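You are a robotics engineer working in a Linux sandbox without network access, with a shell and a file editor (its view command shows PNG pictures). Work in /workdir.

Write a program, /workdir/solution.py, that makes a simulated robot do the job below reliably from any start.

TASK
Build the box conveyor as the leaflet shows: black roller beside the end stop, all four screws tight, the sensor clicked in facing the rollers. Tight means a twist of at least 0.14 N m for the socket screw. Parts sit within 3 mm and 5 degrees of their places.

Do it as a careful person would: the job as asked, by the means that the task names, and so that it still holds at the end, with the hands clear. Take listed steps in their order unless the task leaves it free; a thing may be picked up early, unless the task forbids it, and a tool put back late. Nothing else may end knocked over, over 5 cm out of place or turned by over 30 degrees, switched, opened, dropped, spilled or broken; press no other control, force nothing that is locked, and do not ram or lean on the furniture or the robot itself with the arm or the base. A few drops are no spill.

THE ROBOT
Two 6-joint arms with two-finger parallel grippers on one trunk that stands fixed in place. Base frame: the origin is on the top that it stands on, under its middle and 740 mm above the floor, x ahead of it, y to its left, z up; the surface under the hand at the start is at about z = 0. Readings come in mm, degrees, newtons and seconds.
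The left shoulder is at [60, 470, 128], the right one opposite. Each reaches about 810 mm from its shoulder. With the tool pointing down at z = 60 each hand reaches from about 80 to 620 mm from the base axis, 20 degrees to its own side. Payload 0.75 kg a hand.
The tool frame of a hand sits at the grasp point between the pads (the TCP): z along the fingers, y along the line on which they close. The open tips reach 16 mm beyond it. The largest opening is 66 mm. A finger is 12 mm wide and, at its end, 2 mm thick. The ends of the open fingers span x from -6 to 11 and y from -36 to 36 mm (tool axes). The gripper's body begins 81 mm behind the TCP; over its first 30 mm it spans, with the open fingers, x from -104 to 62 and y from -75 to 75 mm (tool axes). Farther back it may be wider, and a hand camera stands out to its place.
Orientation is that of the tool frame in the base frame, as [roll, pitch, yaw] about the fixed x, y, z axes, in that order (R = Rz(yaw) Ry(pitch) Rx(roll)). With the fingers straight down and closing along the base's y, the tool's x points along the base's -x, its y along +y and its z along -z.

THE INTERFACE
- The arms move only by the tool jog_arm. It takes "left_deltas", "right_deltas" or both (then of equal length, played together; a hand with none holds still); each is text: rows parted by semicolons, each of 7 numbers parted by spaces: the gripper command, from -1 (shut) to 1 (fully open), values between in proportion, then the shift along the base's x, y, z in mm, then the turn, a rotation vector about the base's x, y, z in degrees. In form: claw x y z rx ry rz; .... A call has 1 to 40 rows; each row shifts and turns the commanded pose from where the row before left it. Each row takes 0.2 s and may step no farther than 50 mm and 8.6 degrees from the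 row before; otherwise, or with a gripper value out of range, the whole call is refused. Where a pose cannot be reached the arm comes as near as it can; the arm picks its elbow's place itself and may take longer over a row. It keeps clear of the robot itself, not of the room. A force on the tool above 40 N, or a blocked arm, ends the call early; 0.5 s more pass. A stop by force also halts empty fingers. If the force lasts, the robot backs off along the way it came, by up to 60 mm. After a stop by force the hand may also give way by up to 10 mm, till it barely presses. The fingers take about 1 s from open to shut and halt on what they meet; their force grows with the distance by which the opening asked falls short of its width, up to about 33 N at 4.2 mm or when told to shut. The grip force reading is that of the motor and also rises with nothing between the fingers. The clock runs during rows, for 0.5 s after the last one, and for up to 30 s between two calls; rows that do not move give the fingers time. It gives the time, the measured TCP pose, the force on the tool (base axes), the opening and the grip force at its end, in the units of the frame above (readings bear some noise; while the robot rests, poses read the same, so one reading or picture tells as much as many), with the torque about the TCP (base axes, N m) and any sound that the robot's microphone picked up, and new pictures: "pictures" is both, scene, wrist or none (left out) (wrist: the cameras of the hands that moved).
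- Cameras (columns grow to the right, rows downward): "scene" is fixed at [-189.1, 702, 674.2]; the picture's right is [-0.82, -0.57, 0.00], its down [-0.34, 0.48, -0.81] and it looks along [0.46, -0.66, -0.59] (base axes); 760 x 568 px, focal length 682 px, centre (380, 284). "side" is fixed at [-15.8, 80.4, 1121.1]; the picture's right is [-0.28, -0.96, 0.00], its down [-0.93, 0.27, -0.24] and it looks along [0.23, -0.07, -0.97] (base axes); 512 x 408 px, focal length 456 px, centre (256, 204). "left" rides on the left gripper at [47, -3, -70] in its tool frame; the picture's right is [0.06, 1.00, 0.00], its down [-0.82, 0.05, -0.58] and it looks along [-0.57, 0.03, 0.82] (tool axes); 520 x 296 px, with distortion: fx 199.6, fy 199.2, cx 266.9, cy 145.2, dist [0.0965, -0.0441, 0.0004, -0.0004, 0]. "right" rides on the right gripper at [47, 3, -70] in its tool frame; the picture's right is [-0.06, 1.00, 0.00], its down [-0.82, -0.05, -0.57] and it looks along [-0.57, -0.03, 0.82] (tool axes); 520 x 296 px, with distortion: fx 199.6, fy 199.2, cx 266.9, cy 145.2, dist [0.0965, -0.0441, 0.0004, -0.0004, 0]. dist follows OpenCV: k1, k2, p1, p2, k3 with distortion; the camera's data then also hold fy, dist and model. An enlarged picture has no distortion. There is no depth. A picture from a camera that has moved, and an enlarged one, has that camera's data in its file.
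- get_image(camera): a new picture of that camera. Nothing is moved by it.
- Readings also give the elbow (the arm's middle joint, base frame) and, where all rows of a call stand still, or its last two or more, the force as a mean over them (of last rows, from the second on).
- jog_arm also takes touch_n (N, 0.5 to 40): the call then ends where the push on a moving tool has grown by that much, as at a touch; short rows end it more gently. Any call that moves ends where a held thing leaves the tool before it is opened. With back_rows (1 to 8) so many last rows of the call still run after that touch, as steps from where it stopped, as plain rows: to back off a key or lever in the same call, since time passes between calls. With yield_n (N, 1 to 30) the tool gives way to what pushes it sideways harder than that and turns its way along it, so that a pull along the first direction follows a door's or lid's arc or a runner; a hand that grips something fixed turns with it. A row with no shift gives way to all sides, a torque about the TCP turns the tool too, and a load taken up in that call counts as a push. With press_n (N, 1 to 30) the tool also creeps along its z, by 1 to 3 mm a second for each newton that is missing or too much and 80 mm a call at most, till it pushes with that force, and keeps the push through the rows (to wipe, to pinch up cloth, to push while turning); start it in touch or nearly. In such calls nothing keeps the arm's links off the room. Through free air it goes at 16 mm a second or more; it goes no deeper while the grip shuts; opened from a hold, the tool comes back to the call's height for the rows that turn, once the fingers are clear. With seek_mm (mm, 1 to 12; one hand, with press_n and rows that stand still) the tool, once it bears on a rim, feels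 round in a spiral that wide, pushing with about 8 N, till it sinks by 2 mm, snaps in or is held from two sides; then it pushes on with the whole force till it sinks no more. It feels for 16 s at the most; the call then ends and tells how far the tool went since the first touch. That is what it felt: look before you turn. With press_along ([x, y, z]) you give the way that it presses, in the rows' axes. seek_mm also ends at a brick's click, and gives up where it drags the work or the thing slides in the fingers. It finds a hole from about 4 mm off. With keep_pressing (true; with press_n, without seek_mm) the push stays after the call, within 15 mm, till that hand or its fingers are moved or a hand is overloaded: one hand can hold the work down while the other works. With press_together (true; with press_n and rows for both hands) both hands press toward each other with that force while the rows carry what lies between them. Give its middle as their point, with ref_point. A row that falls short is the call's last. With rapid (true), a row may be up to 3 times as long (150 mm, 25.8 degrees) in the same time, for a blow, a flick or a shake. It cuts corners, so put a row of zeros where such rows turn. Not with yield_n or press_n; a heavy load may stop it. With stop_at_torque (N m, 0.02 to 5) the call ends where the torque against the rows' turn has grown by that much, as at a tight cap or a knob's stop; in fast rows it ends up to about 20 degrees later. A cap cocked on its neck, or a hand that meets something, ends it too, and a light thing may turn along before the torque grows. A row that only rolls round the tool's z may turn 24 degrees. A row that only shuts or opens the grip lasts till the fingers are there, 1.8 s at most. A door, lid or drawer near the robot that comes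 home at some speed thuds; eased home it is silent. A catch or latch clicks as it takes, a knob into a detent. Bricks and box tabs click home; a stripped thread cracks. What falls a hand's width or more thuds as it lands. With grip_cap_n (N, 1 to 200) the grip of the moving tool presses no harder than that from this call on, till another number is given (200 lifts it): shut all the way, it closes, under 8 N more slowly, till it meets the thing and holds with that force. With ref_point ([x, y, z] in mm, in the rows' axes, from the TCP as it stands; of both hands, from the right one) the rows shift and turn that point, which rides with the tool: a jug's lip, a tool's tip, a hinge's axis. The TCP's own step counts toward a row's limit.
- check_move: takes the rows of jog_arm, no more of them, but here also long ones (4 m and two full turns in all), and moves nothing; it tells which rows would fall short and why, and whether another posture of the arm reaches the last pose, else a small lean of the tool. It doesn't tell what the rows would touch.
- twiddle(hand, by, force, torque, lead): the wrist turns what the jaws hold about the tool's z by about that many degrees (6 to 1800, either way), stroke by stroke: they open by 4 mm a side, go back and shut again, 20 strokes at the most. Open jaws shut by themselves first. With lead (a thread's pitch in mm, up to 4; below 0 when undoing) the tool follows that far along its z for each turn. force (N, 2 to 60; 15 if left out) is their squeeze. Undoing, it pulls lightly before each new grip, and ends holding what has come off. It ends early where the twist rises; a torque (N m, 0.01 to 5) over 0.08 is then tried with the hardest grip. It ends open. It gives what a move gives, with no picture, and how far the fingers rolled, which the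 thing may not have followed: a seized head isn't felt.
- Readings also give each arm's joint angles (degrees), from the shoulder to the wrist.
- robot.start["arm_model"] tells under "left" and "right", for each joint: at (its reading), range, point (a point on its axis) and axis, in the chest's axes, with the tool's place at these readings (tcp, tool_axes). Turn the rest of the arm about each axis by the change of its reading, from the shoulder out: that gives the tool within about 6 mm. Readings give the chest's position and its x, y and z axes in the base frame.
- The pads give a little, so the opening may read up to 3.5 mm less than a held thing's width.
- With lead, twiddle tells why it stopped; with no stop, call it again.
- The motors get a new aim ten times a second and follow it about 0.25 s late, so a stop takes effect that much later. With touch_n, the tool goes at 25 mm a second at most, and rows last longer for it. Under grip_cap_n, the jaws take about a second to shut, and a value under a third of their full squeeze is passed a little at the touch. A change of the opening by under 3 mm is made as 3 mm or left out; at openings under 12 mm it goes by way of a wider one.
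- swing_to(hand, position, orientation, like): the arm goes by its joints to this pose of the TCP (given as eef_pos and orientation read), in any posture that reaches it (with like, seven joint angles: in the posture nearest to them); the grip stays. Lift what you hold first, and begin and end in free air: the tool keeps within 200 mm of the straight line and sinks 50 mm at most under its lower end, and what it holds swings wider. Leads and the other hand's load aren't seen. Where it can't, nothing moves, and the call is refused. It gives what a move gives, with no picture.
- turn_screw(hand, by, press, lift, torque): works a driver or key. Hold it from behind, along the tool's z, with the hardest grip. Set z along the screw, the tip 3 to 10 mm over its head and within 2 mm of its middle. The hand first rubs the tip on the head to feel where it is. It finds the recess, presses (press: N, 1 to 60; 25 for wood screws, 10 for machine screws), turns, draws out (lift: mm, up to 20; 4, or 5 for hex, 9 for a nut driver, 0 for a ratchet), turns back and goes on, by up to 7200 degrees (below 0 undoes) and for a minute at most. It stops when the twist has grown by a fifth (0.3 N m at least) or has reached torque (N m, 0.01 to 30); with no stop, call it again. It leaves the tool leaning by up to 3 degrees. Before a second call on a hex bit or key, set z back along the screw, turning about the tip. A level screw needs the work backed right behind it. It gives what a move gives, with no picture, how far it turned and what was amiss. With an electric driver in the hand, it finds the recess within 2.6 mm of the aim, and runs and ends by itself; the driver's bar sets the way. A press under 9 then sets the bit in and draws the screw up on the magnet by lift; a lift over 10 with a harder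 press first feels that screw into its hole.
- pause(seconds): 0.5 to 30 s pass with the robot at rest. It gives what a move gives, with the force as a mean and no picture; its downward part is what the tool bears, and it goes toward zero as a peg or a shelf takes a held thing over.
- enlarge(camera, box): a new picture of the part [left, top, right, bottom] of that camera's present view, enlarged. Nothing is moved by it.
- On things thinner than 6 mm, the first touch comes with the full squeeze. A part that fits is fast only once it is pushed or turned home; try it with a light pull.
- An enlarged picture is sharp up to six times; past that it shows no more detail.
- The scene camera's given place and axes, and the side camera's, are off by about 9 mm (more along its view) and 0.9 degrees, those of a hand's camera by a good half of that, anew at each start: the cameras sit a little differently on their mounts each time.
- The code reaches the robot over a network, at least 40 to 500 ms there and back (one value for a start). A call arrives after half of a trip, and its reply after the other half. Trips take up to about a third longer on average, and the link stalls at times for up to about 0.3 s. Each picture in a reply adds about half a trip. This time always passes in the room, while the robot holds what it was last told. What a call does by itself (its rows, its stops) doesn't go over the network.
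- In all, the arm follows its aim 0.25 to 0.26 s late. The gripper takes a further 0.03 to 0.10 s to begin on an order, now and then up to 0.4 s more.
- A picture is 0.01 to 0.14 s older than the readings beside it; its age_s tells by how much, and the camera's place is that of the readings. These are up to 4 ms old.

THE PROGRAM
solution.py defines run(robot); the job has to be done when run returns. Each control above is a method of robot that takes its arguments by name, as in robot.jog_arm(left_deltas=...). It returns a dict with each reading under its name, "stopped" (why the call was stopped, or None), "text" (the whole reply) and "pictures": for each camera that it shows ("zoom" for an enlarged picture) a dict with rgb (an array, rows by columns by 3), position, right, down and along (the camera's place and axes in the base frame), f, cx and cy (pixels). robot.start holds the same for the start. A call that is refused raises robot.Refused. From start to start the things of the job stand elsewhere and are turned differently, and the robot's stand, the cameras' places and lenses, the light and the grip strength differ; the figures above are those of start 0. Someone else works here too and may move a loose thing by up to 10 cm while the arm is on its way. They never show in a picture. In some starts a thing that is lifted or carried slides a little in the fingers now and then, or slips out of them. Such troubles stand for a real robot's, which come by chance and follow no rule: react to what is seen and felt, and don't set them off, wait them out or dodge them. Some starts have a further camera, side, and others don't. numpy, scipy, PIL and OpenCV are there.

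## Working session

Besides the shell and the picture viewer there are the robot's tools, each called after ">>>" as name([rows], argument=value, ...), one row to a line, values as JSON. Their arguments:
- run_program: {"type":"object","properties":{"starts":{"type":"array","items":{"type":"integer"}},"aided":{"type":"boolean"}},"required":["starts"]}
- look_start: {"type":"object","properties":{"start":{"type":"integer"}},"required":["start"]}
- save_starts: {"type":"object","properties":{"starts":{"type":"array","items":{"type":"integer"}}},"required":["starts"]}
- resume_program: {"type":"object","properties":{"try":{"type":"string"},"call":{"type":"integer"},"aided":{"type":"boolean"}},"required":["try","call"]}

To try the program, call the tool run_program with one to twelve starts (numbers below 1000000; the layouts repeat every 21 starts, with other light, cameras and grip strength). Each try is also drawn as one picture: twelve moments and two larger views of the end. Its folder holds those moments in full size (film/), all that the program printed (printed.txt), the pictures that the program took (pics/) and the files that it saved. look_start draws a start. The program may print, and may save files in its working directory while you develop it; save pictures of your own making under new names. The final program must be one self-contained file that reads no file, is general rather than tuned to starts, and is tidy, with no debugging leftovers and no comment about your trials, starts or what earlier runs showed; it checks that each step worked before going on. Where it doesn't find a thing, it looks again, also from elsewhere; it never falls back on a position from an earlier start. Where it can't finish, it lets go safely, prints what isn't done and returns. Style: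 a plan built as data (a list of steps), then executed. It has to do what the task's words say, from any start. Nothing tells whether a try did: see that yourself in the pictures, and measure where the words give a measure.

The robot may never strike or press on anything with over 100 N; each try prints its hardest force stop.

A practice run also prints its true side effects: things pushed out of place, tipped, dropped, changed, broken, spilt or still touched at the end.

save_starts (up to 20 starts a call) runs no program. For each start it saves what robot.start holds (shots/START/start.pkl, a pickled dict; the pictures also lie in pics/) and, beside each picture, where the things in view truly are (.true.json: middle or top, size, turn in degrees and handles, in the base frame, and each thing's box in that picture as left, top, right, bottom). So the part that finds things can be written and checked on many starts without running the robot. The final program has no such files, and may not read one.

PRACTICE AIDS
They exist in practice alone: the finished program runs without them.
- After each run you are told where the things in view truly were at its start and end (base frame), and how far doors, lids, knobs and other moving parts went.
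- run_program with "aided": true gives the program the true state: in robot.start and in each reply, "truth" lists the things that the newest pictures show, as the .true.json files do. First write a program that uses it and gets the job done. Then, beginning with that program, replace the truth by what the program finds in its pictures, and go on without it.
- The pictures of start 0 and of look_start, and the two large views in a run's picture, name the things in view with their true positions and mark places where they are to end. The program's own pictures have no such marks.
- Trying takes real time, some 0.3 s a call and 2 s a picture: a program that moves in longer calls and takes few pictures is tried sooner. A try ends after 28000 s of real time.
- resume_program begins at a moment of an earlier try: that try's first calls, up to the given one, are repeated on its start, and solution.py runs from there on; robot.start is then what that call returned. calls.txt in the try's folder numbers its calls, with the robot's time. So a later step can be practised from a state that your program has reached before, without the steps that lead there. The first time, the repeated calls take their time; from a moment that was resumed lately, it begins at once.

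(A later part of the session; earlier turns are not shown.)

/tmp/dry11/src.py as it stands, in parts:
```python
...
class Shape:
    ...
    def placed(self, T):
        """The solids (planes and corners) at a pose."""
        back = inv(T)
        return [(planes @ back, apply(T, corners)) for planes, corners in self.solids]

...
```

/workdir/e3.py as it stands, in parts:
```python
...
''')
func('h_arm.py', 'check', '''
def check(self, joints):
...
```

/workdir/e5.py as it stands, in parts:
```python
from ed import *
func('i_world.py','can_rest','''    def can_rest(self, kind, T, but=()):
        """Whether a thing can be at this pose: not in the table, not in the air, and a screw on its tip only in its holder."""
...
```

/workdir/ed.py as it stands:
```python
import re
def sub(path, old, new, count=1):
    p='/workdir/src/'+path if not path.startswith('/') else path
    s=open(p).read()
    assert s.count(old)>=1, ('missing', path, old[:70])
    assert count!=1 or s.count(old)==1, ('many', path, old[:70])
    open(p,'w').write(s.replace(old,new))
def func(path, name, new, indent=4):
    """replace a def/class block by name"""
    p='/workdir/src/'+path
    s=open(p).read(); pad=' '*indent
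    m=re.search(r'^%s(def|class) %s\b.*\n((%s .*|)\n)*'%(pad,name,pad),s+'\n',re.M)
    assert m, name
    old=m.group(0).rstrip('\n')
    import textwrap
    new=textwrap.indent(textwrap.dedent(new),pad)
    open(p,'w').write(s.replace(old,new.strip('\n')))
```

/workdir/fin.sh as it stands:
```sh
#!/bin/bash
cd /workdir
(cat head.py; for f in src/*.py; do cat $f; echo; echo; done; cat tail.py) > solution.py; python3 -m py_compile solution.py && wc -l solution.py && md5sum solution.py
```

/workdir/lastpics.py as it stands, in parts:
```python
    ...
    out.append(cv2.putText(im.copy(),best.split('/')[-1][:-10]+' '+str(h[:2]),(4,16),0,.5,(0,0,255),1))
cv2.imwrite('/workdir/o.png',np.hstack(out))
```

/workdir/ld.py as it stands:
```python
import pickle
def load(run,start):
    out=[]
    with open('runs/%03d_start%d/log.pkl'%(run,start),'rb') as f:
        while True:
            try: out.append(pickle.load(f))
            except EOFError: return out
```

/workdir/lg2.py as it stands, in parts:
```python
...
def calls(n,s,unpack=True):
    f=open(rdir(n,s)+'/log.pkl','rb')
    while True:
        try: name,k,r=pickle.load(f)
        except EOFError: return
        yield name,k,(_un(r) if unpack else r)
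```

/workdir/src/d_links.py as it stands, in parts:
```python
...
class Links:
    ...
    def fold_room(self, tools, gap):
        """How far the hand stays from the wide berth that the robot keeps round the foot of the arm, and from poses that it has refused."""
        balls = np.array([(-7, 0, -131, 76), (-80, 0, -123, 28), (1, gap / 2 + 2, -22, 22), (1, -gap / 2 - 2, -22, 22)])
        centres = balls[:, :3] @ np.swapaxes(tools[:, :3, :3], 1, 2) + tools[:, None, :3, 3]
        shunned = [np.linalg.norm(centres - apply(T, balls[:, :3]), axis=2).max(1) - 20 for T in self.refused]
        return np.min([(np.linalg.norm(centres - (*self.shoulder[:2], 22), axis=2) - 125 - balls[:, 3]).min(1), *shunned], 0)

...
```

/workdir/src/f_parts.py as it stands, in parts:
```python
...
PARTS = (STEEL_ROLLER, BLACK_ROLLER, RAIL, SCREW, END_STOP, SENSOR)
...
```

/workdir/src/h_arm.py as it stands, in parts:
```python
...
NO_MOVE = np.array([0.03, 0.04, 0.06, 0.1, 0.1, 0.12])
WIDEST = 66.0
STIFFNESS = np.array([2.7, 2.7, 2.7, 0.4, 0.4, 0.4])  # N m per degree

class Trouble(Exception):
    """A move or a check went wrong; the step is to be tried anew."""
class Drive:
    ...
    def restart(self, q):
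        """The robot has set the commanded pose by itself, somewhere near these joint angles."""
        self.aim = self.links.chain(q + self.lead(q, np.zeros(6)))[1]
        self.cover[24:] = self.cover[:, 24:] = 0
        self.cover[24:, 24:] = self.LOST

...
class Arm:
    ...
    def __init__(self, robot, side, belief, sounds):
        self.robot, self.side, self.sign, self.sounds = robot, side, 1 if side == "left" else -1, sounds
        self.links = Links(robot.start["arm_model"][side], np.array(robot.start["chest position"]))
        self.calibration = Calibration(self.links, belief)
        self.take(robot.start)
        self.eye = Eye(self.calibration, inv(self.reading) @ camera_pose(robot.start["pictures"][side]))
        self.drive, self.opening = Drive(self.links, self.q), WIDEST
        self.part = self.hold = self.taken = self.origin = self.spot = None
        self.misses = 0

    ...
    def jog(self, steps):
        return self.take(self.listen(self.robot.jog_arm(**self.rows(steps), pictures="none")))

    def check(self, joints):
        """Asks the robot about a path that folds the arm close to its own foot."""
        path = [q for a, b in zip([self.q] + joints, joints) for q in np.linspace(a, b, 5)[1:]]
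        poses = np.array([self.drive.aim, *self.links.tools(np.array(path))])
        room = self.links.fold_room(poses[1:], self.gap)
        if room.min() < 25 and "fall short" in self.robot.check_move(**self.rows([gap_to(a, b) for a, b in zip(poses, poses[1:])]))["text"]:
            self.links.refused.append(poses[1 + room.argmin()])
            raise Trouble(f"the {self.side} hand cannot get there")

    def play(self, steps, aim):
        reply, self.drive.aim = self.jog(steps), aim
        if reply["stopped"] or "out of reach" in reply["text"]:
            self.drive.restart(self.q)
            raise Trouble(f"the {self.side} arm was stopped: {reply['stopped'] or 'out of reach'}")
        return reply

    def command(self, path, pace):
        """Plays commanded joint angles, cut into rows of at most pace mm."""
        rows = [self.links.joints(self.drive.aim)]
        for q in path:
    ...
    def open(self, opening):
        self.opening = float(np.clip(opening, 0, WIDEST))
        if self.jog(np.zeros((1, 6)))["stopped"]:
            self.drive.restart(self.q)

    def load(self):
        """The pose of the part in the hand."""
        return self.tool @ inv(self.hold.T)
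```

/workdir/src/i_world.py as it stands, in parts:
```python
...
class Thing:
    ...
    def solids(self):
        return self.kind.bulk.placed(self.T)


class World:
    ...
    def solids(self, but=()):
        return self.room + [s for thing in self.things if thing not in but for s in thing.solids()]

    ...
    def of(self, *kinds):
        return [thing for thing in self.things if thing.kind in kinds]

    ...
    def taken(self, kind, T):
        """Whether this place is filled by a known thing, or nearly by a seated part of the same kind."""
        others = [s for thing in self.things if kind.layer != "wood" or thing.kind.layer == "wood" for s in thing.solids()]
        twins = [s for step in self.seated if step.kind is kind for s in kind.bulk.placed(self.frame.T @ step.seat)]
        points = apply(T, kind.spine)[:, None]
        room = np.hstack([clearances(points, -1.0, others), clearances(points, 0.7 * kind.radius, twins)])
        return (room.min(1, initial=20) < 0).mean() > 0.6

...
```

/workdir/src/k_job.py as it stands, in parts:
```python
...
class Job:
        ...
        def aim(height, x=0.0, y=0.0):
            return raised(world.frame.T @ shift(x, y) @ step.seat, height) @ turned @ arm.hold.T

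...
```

```bash
cd /workdir; for r in 500 521 542 506 527 515 514 535; do echo == $r; awk '/STEP 11/{f=1} f' runs/051_start$r/notes.txt | grep -E '!!| plan .* screw|rake|aside|STEP 1[57]' | cut -c1-150 | tail -n +3; done
```

```text
== 500
161 269s STEP 15 set screw 3
161 269s  plan right screw 178.7 -305.4 15.8 cost 2 tilt 3 hold 2 0 23 -0 -180 -0 open 28 spot False
193 304s STEP 17 set screw 4
193 304s  plan right screw 187.9 -511.2 5.7 cost 21 tilt 30 hold 3 -0 14 -9 95 -96 open 36 spot 446 -411 6
219 340s  plan right screw 448.3 -409.0 5.5 cost 10 tilt 33 hold -5 0 20 0 132 0 open 28 spot False
== 521
171 287s STEP 15 set screw 3
171 287s  plan right screw 178.7 -305.3 15.6 cost 2 tilt 4 hold 2 0 23 -0 -180 -0 open 28 spot False
202 318s STEP 17 set screw 4
202 318s  plan right screw 188.2 -511.0 5.7 cost 21 tilt 30 hold 3 -0 14 -9 95 -96 open 36 spot 374 -387 6
231 352s  plan right screw 373.3 -387.8 5.8 cost 8 tilt 41 hold 8 0 21 -0 -140 -0 open 28 spot False
== 542
167 258s STEP 15 set screw 3
167 258s  plan right screw 164.7 -269.1 16.0 cost 2 tilt 3 hold 2 0 23 -0 -180 -0 open 28 spot False
196 288s STEP 17 set screw 4
196 288s  plan right screw 187.2 -511.0 5.7 cost 21 tilt 30 hold 3 -0 14 -9 95 -96 open 36 spot 446 -411 6
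222 321s  plan right screw 444.3 -405.7 5.8 cost 10 tilt 41 hold -4 0 21 0 140 0 open 28 spot False
== 506
171 260s STEP 15 set screw 3
171 260s  plan right screw 216.0 -558.3 5.7 cost 13 tilt 17 hold 12 0 12 0 -85 0 open 28 spot 141 -192 6
181 274s !! set screw 3: the right arm was stopped: out of reach
182 276s  plan right screw 216.5 -559.0 5.7 cost 14 tilt 17 hold 12 0 12 0 -85 0 open 28 spot 432 -356 6
192 285s !! set screw 3: the right arm was stopped: out of reach
193 286s  plan right screw 202.2 -411.3 5.7 cost 14 tilt 30 hold 2 -0 14 0 -137 117 open 42.50 spot 106 -235 6
218 316s  plan right screw 106.3 -234.7 5.9 cost 8 tilt 41 hold 8 0 21 -0 -140 -0 open 28 spot False
246 344s STEP 17 set screw 4
246 344s  plan right screw 216.0 -559.0 5.7 cost 19 tilt 17 hold 12 0 12 0 -85 0 open 21 spot 143 -111 6
250 354s  aside 296.4 -466.0 -0.9 False
250 354s  rake right 216.4 -558.7 5.8 way -19.4 -23.0 truth [213.0, -556.0, 5.0, 80]
252 358s !! set screw 4: the right hand cannot get there
254 360s  plan right screw 216.4 -558.7 5.8 cost 17 tilt 17 hold 12 0 12 0 -85 0 open 21 spot 105 -197 6
258 365s  aside 296.4 -466.0 -0.9 False
258 365s  rake right 216.2 -558.6 6.0 way -24.2 -1.9 truth [213.0, -556.0, 5.0, 80]
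271 394s  plan right screw 191.4 -557.1 5.7 cost 12 tilt 10 hold 12 0 15 -0 -99 -0 open 28 spot 158 -136 6
296 423s  plan right screw 159.0 -134.4 6.1 cost 8 tilt 41 hold 8 0 21 -0 -140 -0 open 28 spot False
== 527
168 282s STEP 15 set screw 3
168 282s  plan right screw 215.0 -558.0 5.7 cost 13 tilt 17 hold 12 0 12 0 -85 0 open 28 spot 141 -192 6
178 299s !! set screw 3: the right arm was stopped: out of reach
179 301s  plan right screw 201.4 -410.6 5.7 cost 14 tilt 30 hold 2 -0 14 0 -137 117 open 42.50 spot 95 -209 6
206 337s  plan right screw 95.6 -208.9 6.0 cost 8 tilt 41 hold 8 0 21 -0 -140 -0 open 28 spot False
236 374s STEP 17 set screw 4
236 374s  plan right screw 215.5 -558.3 5.7 cost 15 tilt 17 hold 12 0 12 0 -85 0 open 28 spot 120 -127 6
247 393s !! set screw 4: the right arm was stopped: out of reach
248 394s  plan right screw 215.0 -558.2 6.0 cost 23 tilt 10 hold -8 0 15 0 99 0 open 21 spot 115 -143 6
252 401s  aside 295.7 -465.1 -1.2 False
252 401s  rake right 215.6 -557.9 6.2 way -28.4 -7.2 truth [213.0, -556.0, 5.0, 80]
264 423s  plan right screw 189.6 -568.3 1.9 cost 23 tilt 3 hold 12 0 15 -0 -99 -0 open 28 spot 401 -427 6
288 453s  plan right screw 400.0 -423.8 5.7 cost 8 tilt 41 hold 8 0 21 -0 -140 -0 open 28 spot False
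== 515
148 272s  plan right screw 253.0 -428.7 16.9 cost 8 tilt 9 hold 5 0 22 -0 -160 -0 open 28 spot False
152 281s  plan right screw 257.0 -430.4 15.5 cost 6 tilt 1 hold 2 0 23 -0 -180 -0 open 28 spot False
185 313s  plan right screw 82.0 -318.3 5.7 cost 12 tilt 14 hold -8 0 12 0 85 0 open 28 spot 476 -428 6
210 345s  plan right screw 478.3 -426.9 5.7 cost 8 tilt 41 hold 8 0 21 -0 -140 -0 open 28 spot False
242 385s STEP 15 set screw 3
257 404s  aside 246.8 -470.4 1.3 36.0 0.0
269 424s  plan right screw 187.6 -560.6 5.6 cost 17 tilt 10 hold -8 0 15 0 99 0 open 28 spot 376 -421 6
297 459s  plan right screw 378.4 -420.7 5.6 cost 8 tilt 41 hold 8 0 21 -0 -140 -0 open 28 spot False
327 504s STEP 17 set screw 4
327 504s  plan right screw 187.8 -560.4 4.9 cost 17 tilt 10 hold -8 0 15 0 99 0 open 21 spot 109 -163 6
333 519s !! set screw 4: the screw is not where it was
351 577s  plan left screw 245.8 108.3 20.9 cost 16 tilt 32 hold 8 0 21 -0 -140 -0 open 28 spot False
356 594s !! set screw 4: the screw is not where it was
375 651s !! set screw 4: the screw is not where it was
420 810s  plan right screw 198.4 -287.2 5.7 cost 13 tilt 20 hold 2 -0 14 0 -137 117 open 42.50 spot 380 -422 6
424 832s  plan right screw 196.8 -287.5 5.8 cost 12 tilt 10 hold 2 -0 14 0 -137 117 open 42.50 spot 430 -424 6
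451 870s  plan right screw 430.5 -422.9 5.8 cost 8 tilt 41 hold 8 0 21 -0 -140 -0 open 28 spot False
== 514
168 267s STEP 15 set screw 3
168 267s  plan right screw 183.7 -340.5 15.5 cost 8 tilt 26 hold 7 0 21 -0 -148 -0 open 28 spot False
200 309s STEP 17 set screw 4
200 309s  plan right screw 283.1 -176.2 5.7 cost 24 tilt 39 hold 2 -0 14 0 -137 117 open 35.50 spot 446 -411 6
215 336s !! set screw 4: the right arm was stopped: stopped in row 39 (right hand): the held thing left the tool; the commanded pose is now the measur
223 351s  plan right screw 496.0 -430.0 5.7 cost 9 tilt 0 hold 12 0 13 -0 -99 -0 open 28 spot 466 -414 6
249 384s  plan right screw 467.3 -414.3 5.3 cost 9 tilt 41 hold 8 0 21 -0 -140 -0 open 28 spot False
== 535
178 335s STEP 15 set screw 3
178 335s  plan right screw 167.4 -305.4 15.7 cost 5 tilt 18 hold 5 0 22 -0 -160 -0 open 28 spot False
207 380s STEP 17 set screw 4
207 380s  plan right screw 282.6 -175.1 5.7 cost 25 tilt 39 hold 2 -0 14 0 -137 117 open 35.50 spot 348 -299 6
232 417s  plan right screw 345.9 -298.1 5.5 cost 8 tilt 40 hold 8 0 21 -0 -140 -0 open 28 spot False
```

```bash
cd /workdir && grep -n "search screw" runs/051_start515/notes.txt | cut -c1-200; awk '/STEP 15/{f=1} f' runs/051_start515/notes.txt | head -24 | cut -c1-190; echo; awk '/STEP 17/{f=1} f' runs/051_start514/notes.txt | head -24 | cut -c1-220
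```

```text
43:46 88s   search screw 20 ['82 -318 6', '254 -431 17', '188 -561 6', '187 -559 6']
292:333 519s   search screw 2 []
298:339 535s   search screw 2 []
300:341 541s   search screw 3 []
302:343 547s   search screw 4 []
304:345 554s   search screw 5 []
306:347 560s   search screw 6 []
308:349 569s   search screw 7 []
310:351 577s   search screw 8 ['246 108 21']
316:356 594s   search screw 2 []
322:362 610s   search screw 2 []
324:364 616s   search screw 3 []
326:366 623s   search screw 4 []
328:368 630s   search screw 5 []
330:370 638s   search screw 6 ['255 173 6']
334:375 651s   search screw 2 []
340:382 678s   search screw 2 []
342:384 683s   search screw 3 []
344:386 687s   search screw 4 []
346:388 694s   search screw 5 []
348:390 702s   search screw 6 []
350:392 711s   search screw 7 []
352:394 720s   search screw 8 []
354:396 728s   search screw 9 []
356:398 732s   search screw 10 []
360:402 741s   search screw 11 []
362:404 747s   search screw 12 []
364:406 758s   search screw 13 []
366:408 765s   search screw 14 []
368:410 771s   search screw 15 []
370:412 780s   search screw 16 []
372:414 792s   search screw 17 []
374:416 798s   search screw 18 []
376:418 803s   search screw 19 []
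378:420 810s   search screw 20 []
379:420 810s   search screw 20 ['198 -287 6']
242 385s STEP 15 set screw 3
243 388s    open r 66.00 gap 65.9
245 396s    move r tool 188.2 -562.8 77.5 miss 0.1 -1.6 0.2 F 1 1 6 
247 396s   confirm True screw 187.3 -560.7 5.9 err -9.7 -0.7 0.9 fits scr:0.80/106/1.0
248 398s    open r 66.00 gap 65.9
250 400s    move r tool 187.3 -559.2 77.4 miss -0.1 -0.5 0.2 F 9 -6 0 
252 400s   confirm True screw 187.8 -560.3 4.9 err -9.2 -0.3 -0.1 fits scr:0.82/63/0.0
253 402s    open r 66.00 gap 65.9
255 404s    move r tool 186.8 -560.8 76.6 miss -0.5 -0.1 -0.9 F -7 7 -3 
257 404s   confirm True screw 187.6 -560.6 5.7 err -9.4 -0.6 0.7 fits scr:0.78/124/0.0
257 404s  aside 246.8 -470.4 1.3 36.0 0.0
258 407s    open r 51 gap 51.0
259 412s    move r tool 250.3 -446.3 70.9 miss -1.6 -2.8 -0.1 F 0 2 8 
261 413s    move r tool 252.1 -443.9 42.8 miss -0.3 -0.9 1.0 F 1 -2 8 
262 414s    move r tool 253.2 -441.9 41.0 miss 0.8 1.4 -0.8 F -8 -4 2 
263 415s    move r tool 253.0 -441.9 42.0 miss 0.6 1.3 0.2 F 10 1 -5 
264 416s    move r tool 252.9 -443.8 25.7 miss 0.4 -0.6 -1.2 F 1 2 8 
265 418s    open r 0 gap 35.4
266 421s    move r tool 287.9 -444.4 25.1 miss -0.3 -0.6 -0.0 F -15 0 9 
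267 422s    open r 51 gap 51.2
268 424s    move r tool 290.1 -442.7 70.5 miss 0.4 1.3 0.5 F 2 1 -8 
269 424s  plan right screw 187.6 -560.6 5.6 cost 17 tilt 10 hold -8 0 15 0 99 0 open 28 spot 376 -421 6
270 427s    open r 28 gap 28.4
272 433s    move r tool 173.3 -566.3 66.4 miss -1.4 -2.0 2.2 F -1 -1 7 

200 309s STEP 17 set screw 4
200 309s  plan right screw 283.1 -176.2 5.7 cost 24 tilt 39 hold 2 -0 14 0 -137 117 open 35.50 spot 446 -411 6
201 313s    open r 35.50 gap 35.9
202 317s    move r tool 274.0 -211.5 53.4 miss 1.0 -1.0 1.2 F 2 -1 6 
204 317s   confirm True screw 282.2 -178.0 5.8 err -1.8 -1.0 0.8 fits scr:0.71/115/1.0
205 319s    move r tool 276.8 -198.4 34.3 miss 0.1 0.2 -0.6 F -7 -7 5 
207 319s   confirm True screw 282.0 -178.5 5.8 err -2.0 -1.5 0.8 fits scr:0.73/117/1.0
208 321s    move r tool 278.7 -190.2 23.7 miss 0.1 -0.1 -0.0 F -7 -8 4 
209 322s    move r tool 279.6 -185.6 18.8 miss -0.3 -0.3 1.3 F -9 -15 12 
210 323s    move r tool 279.7 -185.5 18.6 miss -0.2 -0.2 1.1 F -13 -13 9 
211 324s    open r 0 gap 27.3
212 326s    move r tool 279.8 -183.0 63.6 miss 0.3 0.7 0.0 F -0 1 -10 
214 326s   measure True tool 279.9 -182.8 63.7 hold 2.6 -0.1 14.5 7.2 130.4 -112.0 err -0.1 1.2 -0.1 S 233.2 160.5 q 8 128 62 23 -95 scr:0.84/91/1.0 fra:0.84/220/1.0
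215 336s !! set screw 4: the right arm was stopped: stopped in row 39 (right hand): the held thing left the tool; the commanded pose is now the measured one
216 337s    open r 0 gap 0.0
217 338s    open r 35.50 gap 35.9
218 340s    move r tool 444.3 -413.4 108.0 miss -0.3 -0.2 -1.9 F 2 -1 -9 
219 341s    open r 66.00 gap 65.9
220 346s    move r tool 378.8 -411.6 217.4 miss 0.4 0.6 2.4 F 6 1 -5 
222 351s    move r tool 295.9 -396.0 215.2 miss -1.0 0.1 0.2 F 12 2 5 
223 351s   search screw 2 ['496 -430 6']
223 351s  plan right screw 496.0 -430.0 5.7 cost 9 tilt 0 hold 12 0 13 -0 -99 -0 open 28 spot 466 -414 6
224 355s    open r 28 gap 28.1
225 359s    move r tool 508.5 -435.1 63.5 miss 1.0 -2.1 0.3 F -15 -0 1 
```

```bash
cd /workdir && cat > e4.py <<'EOF'
from ed import *
func('h_arm.py', 'play', '''
def play(self, steps, aim):
    reply, self.drive.aim = self.jog(steps), aim
    if "out of reach" in reply["text"] and self.links.fold_room(aim[None], self.gap) < NEAR_FOOT:
        self.links.refused.append(aim)
    if reply["stopped"] or "out of reach" in reply["text"]:
        self.drive.restart(self.q)
        raise Trouble(f"the {self.side} arm was stopped: {reply['stopped'] or 'out of reach'}")
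    return reply
''')
sub('h_arm.py', 'if room.min() < 25 and', 'if room.min() < NEAR_FOOT and')
sub('h_arm.py', 'WIDEST = 66.0\n', 'WIDEST, NEAR_FOOT = 66.0, 25.0\n')
sub('i_world.py', '''        """Whether this place is filled by a known thing, or nearly by a seated part of the same kind."""''',
 '''        """Whether this place is filled by a known thing, or nearly by a part of the same kind."""''')
sub('i_world.py', '''for s in kind.bulk.placed(self.frame.T @ step.seat)]
        points =''', '''for s in kind.bulk.placed(self.frame.T @ step.seat)]
        twins += [s for thing in self.of(kind) if kind in PARTS for s in thing.solids()]
        points =''')
EOF
PYTHONPATH=. python3 e4.py; grep -n "def taken" -A9 src/i_world.py; grep -n "rail 1\|stop" runs/049_start123/printed.txt | cut -c1-250; python3 - <<'EOF'
import re
L=open('/workdir/runs/049_start123/calls.txt').read().split('\n')
for i,l in enumerate(L):
    if 'stop' in l or 'force' in l: print(i,l[:250])
print(L[300][:300])
EOF
```

```text
241:    def taken(self, kind, T):
242-        """Whether this place is filled by a known thing, or nearly by a part of the same kind."""
243-        others = [s for thing in self.things if kind.layer != "wood" or thing.kind.layer == "wood" for s in thing.solids()]
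244-        twins = [s for step in self.seated if step.kind is kind for s in kind.bulk.placed(self.frame.T @ step.seat)]
245-        twins += [s for thing in self.of(kind) if kind in PARTS for s in thing.solids()]
246-        points = apply(T, kind.spine)[:, None]
247-        room = np.hstack([clearances(points, -1.0, others), clearances(points, 0.7 * kind.radius, twins)])
248-        return (room.min(1, initial=20) < 0).mean() > 0.6
249-
250-    def find_all(self, views):
1:seat rail 1: the left arm was stopped: stopped in row 4 (left hand): the force on the tool passed its limit at 40 N (the readings are from after the stop); the commanded pose is now the measured one
2:seat rail 1: the left arm was stopped: stopped in row 4 (left hand): the force on the tool passed its limit at 40 N (the readings are from after the stop); the commanded pose is now the measured one
301 462.2 s jog_arm
```

```bash
cd /workdir && ls runs/049_start123 runs/049_start123/film; ls runs/049_start123/pics | wc -l; ls runs/049_start123/pics | sed -n '150,260p' | tr '\n' ' '; cat pv.py; ls runs | grep -E "start(18|39|60|81|102)$"
```

```text
runs/049_start123:
calls.txt
film
film.png
pics
printed.txt
solution.py

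runs/049_start123/film:
00_0s.png
01_45s.png
02_133s.png
03_194s.png
04_322s.png
05_444s.png
06_682s.png
07_932s.png
08_1152s.png
09_1345s.png
10_1653s.png
11_1880s.png
794
1178_zoom.png 1179_zoom.json 1179_zoom.png 117_zoom.json 117_zoom.png 1183_zoom.json 1183_zoom.png 1184_zoom.json 1184_zoom.png 1188_zoom.json 1188_zoom.png 1189_zoom.json 1189_zoom.png 118_zoom.json 118_zoom.png 1195_zoom.json 1195_zoom.png 1196_zoom.json 1196_zoom.png 119_zoom.json 119_zoom.png 1208_zoom.json 1208_zoom.png 1209_zoom.json 1209_zoom.png 1219_zoom.json 1219_zoom.png 1220_zoom.json 1220_zoom.png 1233_zoom.json 1233_zoom.png 1234_zoom.json 1234_zoom.png 123_zoom.json 123_zoom.png 124_zoom.json 124_zoom.png 1268_zoom.json 1268_zoom.png 1269_zoom.json 1269_zoom.png 129_zoom.json 129_zoom.png 1304_zoom.json 1304_zoom.png 1305_zoom.json 1305_zoom.png 130_zoom.json 130_zoom.png 1320_zoom.json 1320_zoom.png 1321_zoom.json 1321_zoom.png 132_zoom.json 132_zoom.png 1336_zoom.json 1336_zoom.png 1337_zoom.json 1337_zoom.png 133_zoom.json 133_zoom.png 1351_zoom.json 1351_zoom.png 1352_zoom.json 1352_zoom.png 1356_zoom.json 1356_zoom.png 1357_zoom.json 1357_zoom.png 1359_zoom.json 1359_zoom.png 1360_zoom.json 1360_zoom.png 1366_zoom.json 1366_zoom.png 1367_zoom.json 1367_zoom.png 1368_zoom.json 1368_zoom.png 1370_zoom.json 1370_zoom.png 1371_zoom.json 1371_zoom.png 1372_zoom.json 1372_zoom.png 1379_zoom.json 1379_zoom.png 1380_zoom.json 1380_zoom.png 1381_zoom.json 1381_zoom.png 1385_zoom.json 1385_zoom.png 1386_zoom.json 1386_zoom.png 1389_zoom.json 1389_zoom.png 1390_zoom.json 1390_zoom.png 1393_zoom.json 1393_zoom.png 1394_zoom.json 1394_zoom.png 1397_zoom.json 1397_zoom.png 1398_zoom.json 1398_zoom.png 1400_zoom.json 1400_zoom.png 1401_zoom.json 1401_zoom.png # pv.py RUN START cols width calls...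 : montage of logged pictures
import sys, cv2, numpy as np
from ld import load
L=load(int(sys.argv[1]),int(sys.argv[2])); cols,w=int(sys.argv[3]),int(sys.argv[4]); H=int(w*0.62)
def im(i):
    p=list(L[i][2]['pictures'].values())[0]; a=cv2.imdecode(p['rgb'],1)[:,:,::-1]
    s=min(w/a.shape[1],H/a.shape[0]); a=cv2.resize(a,None,fx=s,fy=s); a=np.pad(a,((0,H-a.shape[0]),(0,w-a.shape[1]),(0,0)))
    return cv2.putText(a.copy(),str(i),(4,16),0,.5,(0,0,255),1)
ims=[im(int(i)) for i in sys.argv[5:]]
while len(ims)%cols: ims.append(ims[0]*0)
cv2.imwrite('o.png',np.vstack([np.hstack(ims[k:k+cols]) for k in range(0,len(ims),cols)]))
037_start39
```

View /workdir/runs/049_start123/film.png

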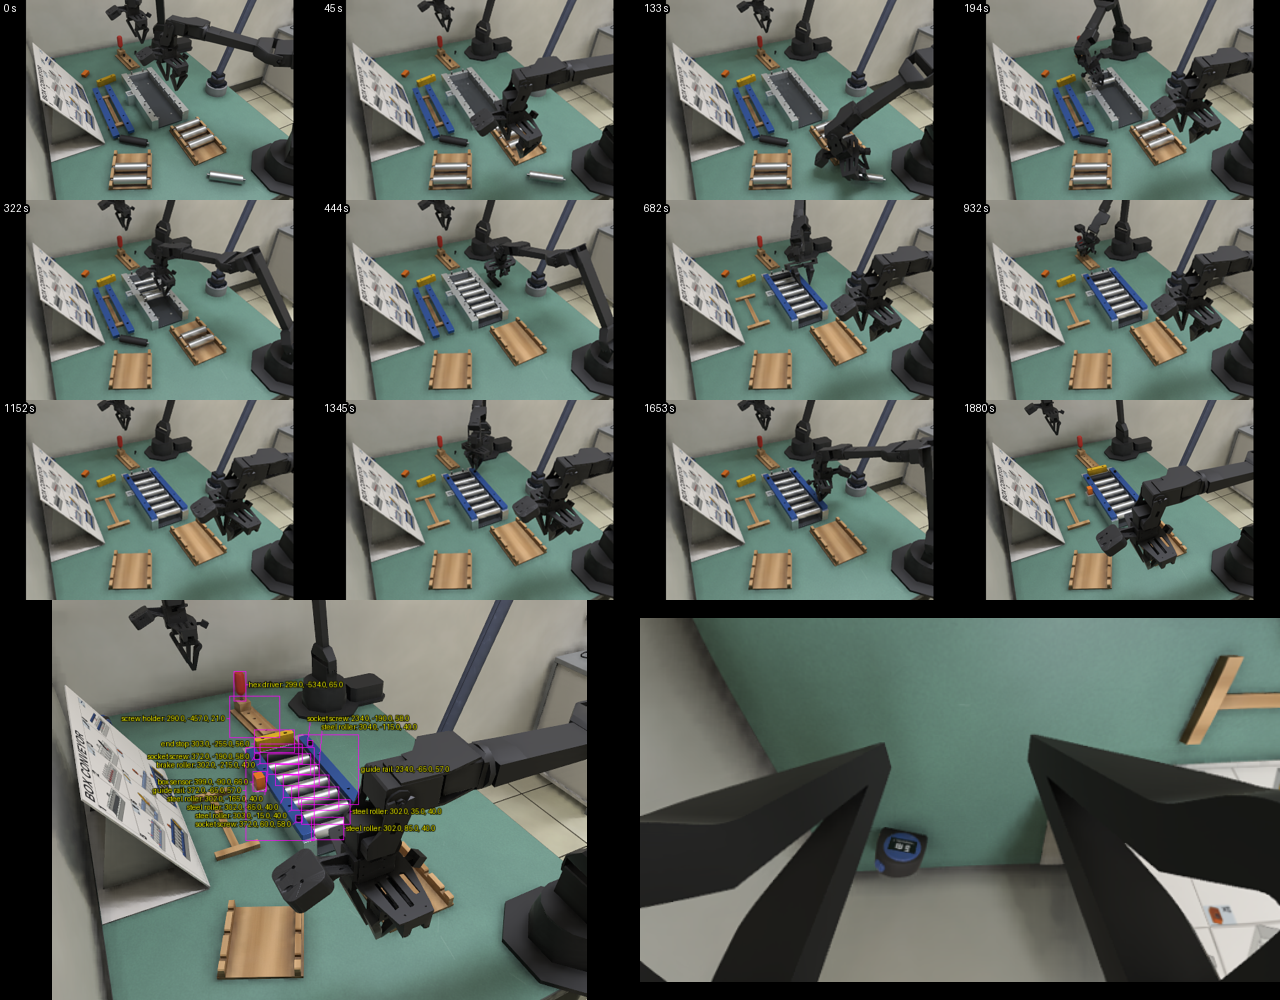

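```bash
cd /workdir && sed -n 300,385p runs/049_start123/calls.txt | awk '{printf "%s:%s:%s ", $1,$2,substr($4,1,3)}'; echo; python3 - <<'EOF'
import glob,json,cv2,numpy as np,re
fs=sorted((int(re.findall(r'(\d+)_zoom',f)[0]),f) for f in glob.glob('/workdir/runs/049_start123/pics/*_zoom.png'))
sel=[(n,f) for n,f in fs if 303<=n<=372]
ims=[]
for n,f in sel:
    a=cv2.imread(f); j=json.load(open(f[:-4]+'.json'))
    print(n,a.shape,np.round(j.get('position',j.get('camera',{}).get('position',0))), end=' | ')
    s=min(320/a.shape[1],190/a.shape[0]); a=cv2.resize(a,None,fx=s,fy=s); a=np.pad(a,((0,190-a.shape[0]),(0,320-a.shape[1]),(0,0)))
    ims.append(cv2.putText(a.copy(),str(n),(4,16),0,.5,(0,0,255),1))
ims=ims[:30]
while len(ims)%5: ims.append(ims[0]*0)
cv2.imwrite('/workdir/o.png',np.vstack([np.hstack(ims[k:k+5]) for k in range(0,len(ims),5)]))
EOF
```

```text
300:461.3:jog 301:462.2:jog 302:463.6:jog 303:465.6:jog 304:470.4:jog 305:470.7:enl 306:471.1:enl 307:471.5:enl 308:472.9:jog 309:473.1:enl 310:473.4:enl 311:473.8:enl 312:475.0:jog 313:476.2:jog 314:477.5:jog 315:478.9:jog 316:480.3:jog 317:480.6:enl 318:481.0:enl 319:481.4:enl 320:484.1:jog 321:485.5:jog 322:486.6:jog 323:486.9:enl 324:487.2:enl 325:488.7:jog 326:493.4:jog 327:493.7:enl 328:495.6:jog 329:495.8:enl 330:497.7:jog 331:498.9:jog 332:500.0:jog 333:502.1:jog 334:502.3:enl 335:511.8:jog 336:512.0:enl 337:513.5:jog 338:514.9:jog 339:516.0:jog 340:517.2:jog 341:518.6:jog 342:520.0:jog 343:520.3:enl 344:522.0:jog 345:526.4:jog 346:532.7:jog 347:533.0:enl 348:534.8:jog 349:535.0:enl 350:536.6:jog 351:537.7:jog 352:539.0:jog 353:541.0:jog 354:544.6:jog 355:544.9:enl 356:545.2:enl 357:545.6:enl 358:547.0:jog 359:547.3:enl 360:547.7:enl 361:548.1:enl 362:549.4:jog 363:550.4:jog 364:551.9:jog 365:553.3:jog 366:553.6:enl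 367:554.0:enl 368:554.3:enl 369:555.7:jog 370:557.3:jog 371:557.5:enl 372:557.9:enl 373:558.2:enl 374:560.0:jog 375:560.3:enl 376:560.6:enl 377:561.0:enl 378:562.4:jog 379:563.6:jog 380:564.8:jog 381:565.9:jog 382:567.4:jog 383:568.3:jog 384:570.1:jog 385:571.7:jog 
303 (295, 520, 3) [389. 206. 110.] | 304 (295, 520, 3) [389. 206. 110.] | 306 (295, 520, 3) [398. 202.  88.] | 307 (295, 520, 3) [399. 202.  88.] | 312 (295, 520, 3) [403. 198. 115.] | 313 (295, 520, 3) [403. 198. 115.] | 315 (295, 520, 3) [140. -66. 113.] | 316 (295, 520, 3) [140. -66. 113.] | 324 (295, 520, 3) [144. -52. 119.] | 325 (295, 520, 3) [144. -52. 119.] | 329 (295, 520, 3) [ 138. -226.  135.] | 330 (295, 520, 3) [ 138. -226.  135.] | 332 (295, 520, 3) [ 137. -224.  112.] | 333 (295, 520, 3) [ 137. -224.  112.] | 340 (295, 520, 3) [ 231. -196.  160.] | 341 (295, 520, 3) [ 231. -196.  160.] | 342 (295, 520, 3) [ 231. -196.  160.] | 344 (295, 520, 3) [ 228. -198.  145.] | 345 (295, 520, 3) [ 228. -198.  144.] | 346 (295, 520, 3) [ 228. -198.  144.] | 352 (295, 520, 3) [ 227. -198.  115.] | 353 (295, 520, 3) [ 227. -198.  115.] | 354 (295, 520, 3) [ 227. -198.  115.] | 358 (295, 520, 3) [ 225. -191.  162.] | 359 (295, 520, 3) [ 225. -191.  163.] | 362 (295, 520, 3) [455. -52. 160.] | 365 (295, 520, 3) [458. -45. 139.] | 370 (295, 520, 3) [462. -43. 151.] | 372 (295, 520, 3) [ 124. -124.  139.] | 
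```

View /workdir/o.png

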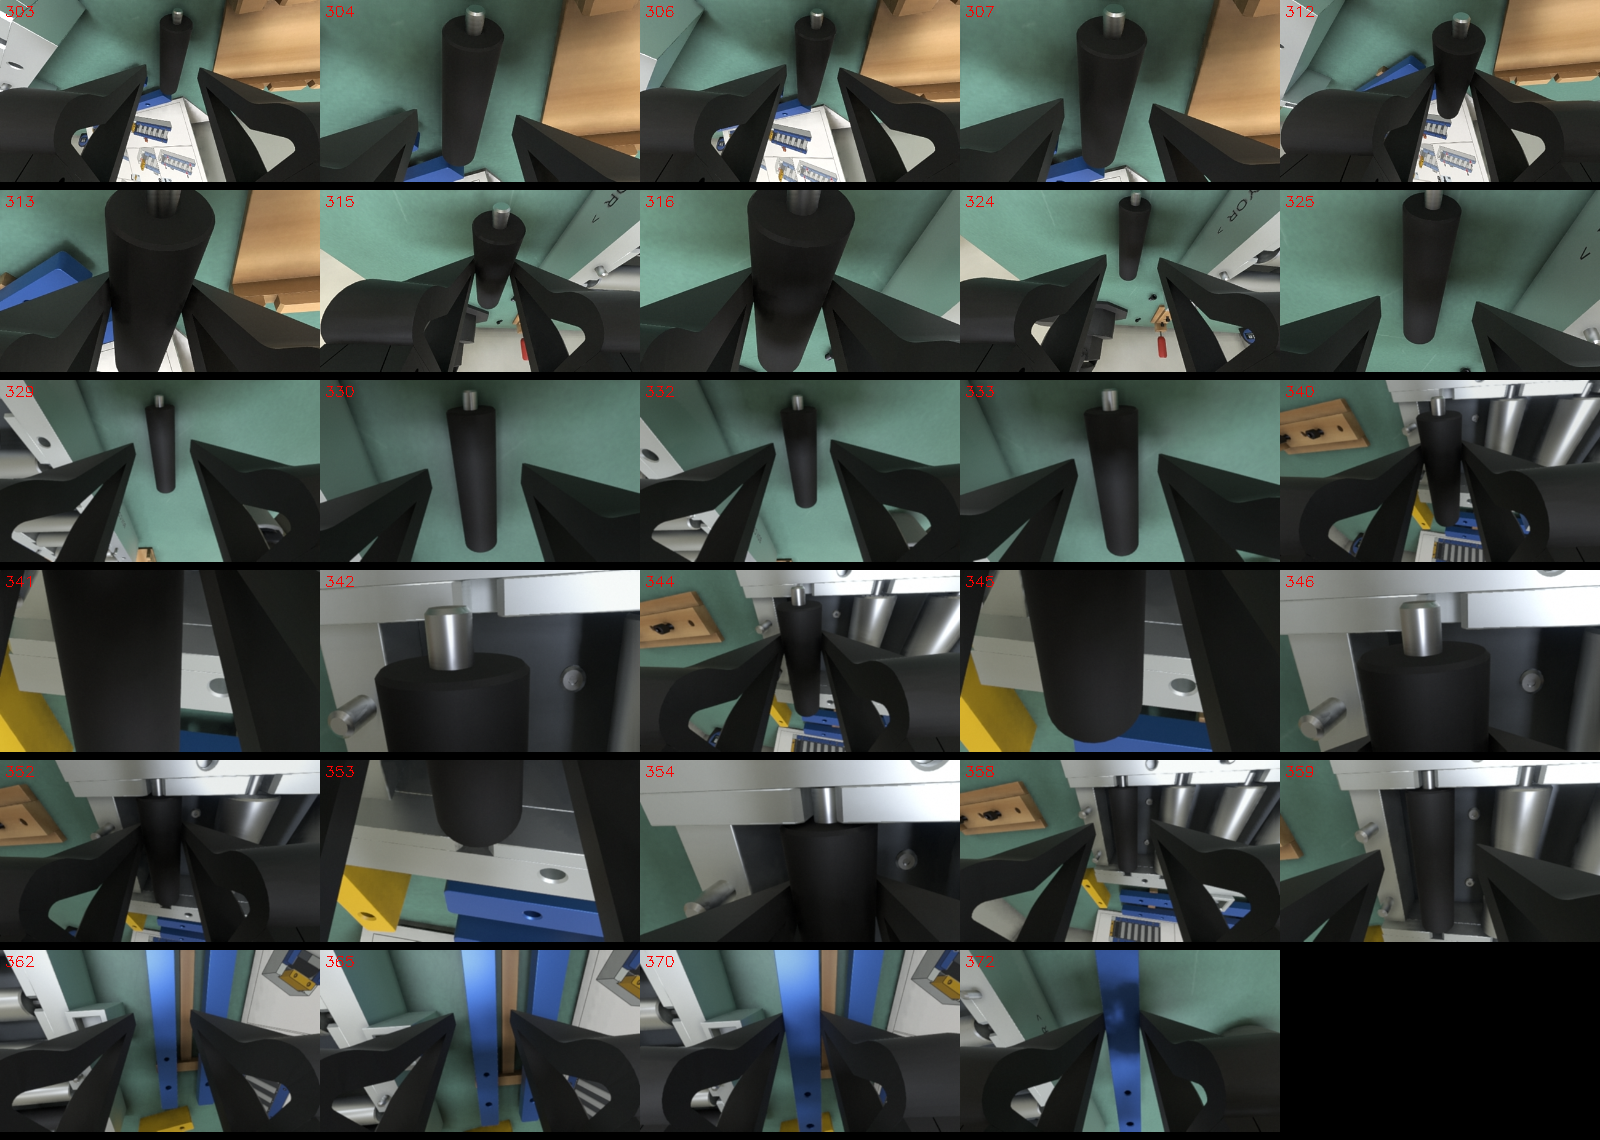

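```bash
cd /workdir && cat > fpics.py <<'EOF'
# fpics.py RUN START first last : montage of a final run's pictures
import glob,json,cv2,numpy as np,re,sys
run,st,a0,a1=map(int,sys.argv[1:5])
fs=sorted((int(re.findall(r'(\d+)_zoom',f)[0]),f) for f in glob.glob('/workdir/runs/%03d_start%d/pics/*_zoom.png'%(run,st)))
ims=[];last=None
for n,f in fs:
    if not a0<=n<=a1: continue
    j=json.load(open(f[:-4]+'.json')); p=np.array(j['position'])
    if len(sys.argv)>5 and last is not None and np.linalg.norm(p-last)<1.5: continue
    last=p; a=cv2.imread(f)
    s=min(320/a.shape[1],190/a.shape[0]); a=cv2.resize(a,None,fx=s,fy=s); a=np.pad(a,((0,190-a.shape[0]),(0,320-a.shape[1]),(0,0)))
    ims.append(cv2.putText(a.copy(),'%d  %.0f %.0f %.0f'%(n,*p),(4,16),0,.5,(0,0,255),1))
ims=ims[:30]
while len(ims)%5: ims.append(ims[0]*0)
cv2.imwrite('/workdir/o.png',np.vstack([np.hstack(ims[k:k+5]) for k in range(0,len(ims),5)]))
EOF
python3 fpics.py 49 123 370 470 w
```

```text
(no output)
```

View /workdir/o.png

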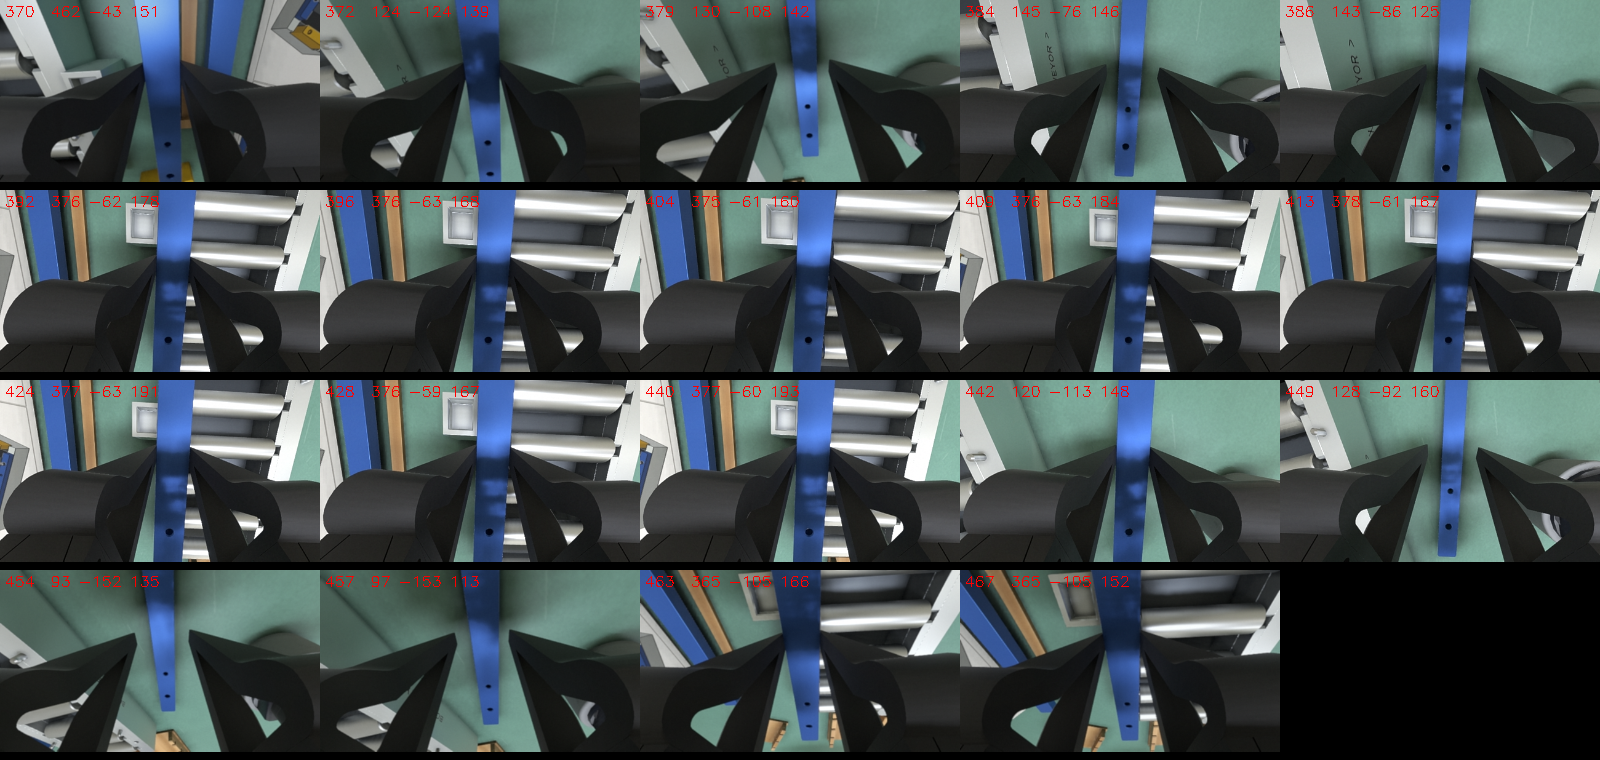

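```bash
cd /workdir && ./fin.sh && rm -rf src_bak_052 && cp -r src src_bak_052 && cat head.py tail.py
```

```text
2201 solution.py
39ac7dbad85c3f2737337c98a5731ed9  solution.py
"""Builds the box conveyor: finds the parts with the hand cameras, then works through PLAN and checks every step."""
import re
from contextlib import suppress
from itertools import product

import cv2
import numpy as np
from scipy.linalg import block_diag
from scipy.spatial.transform import Rotation

RAD = np.pi / 180
X, Y, Z = np.eye(3)


def run(robot):
    job = Job(robot)
    for k, step in enumerate(PLAN):
        if not job.do(step):
            for last in GIVING_UP:
                job.do(last)
            print("Not done:", ", ".join(left.name for left in PLAN[k:]))
            return
    print("The conveyor is built.")
```

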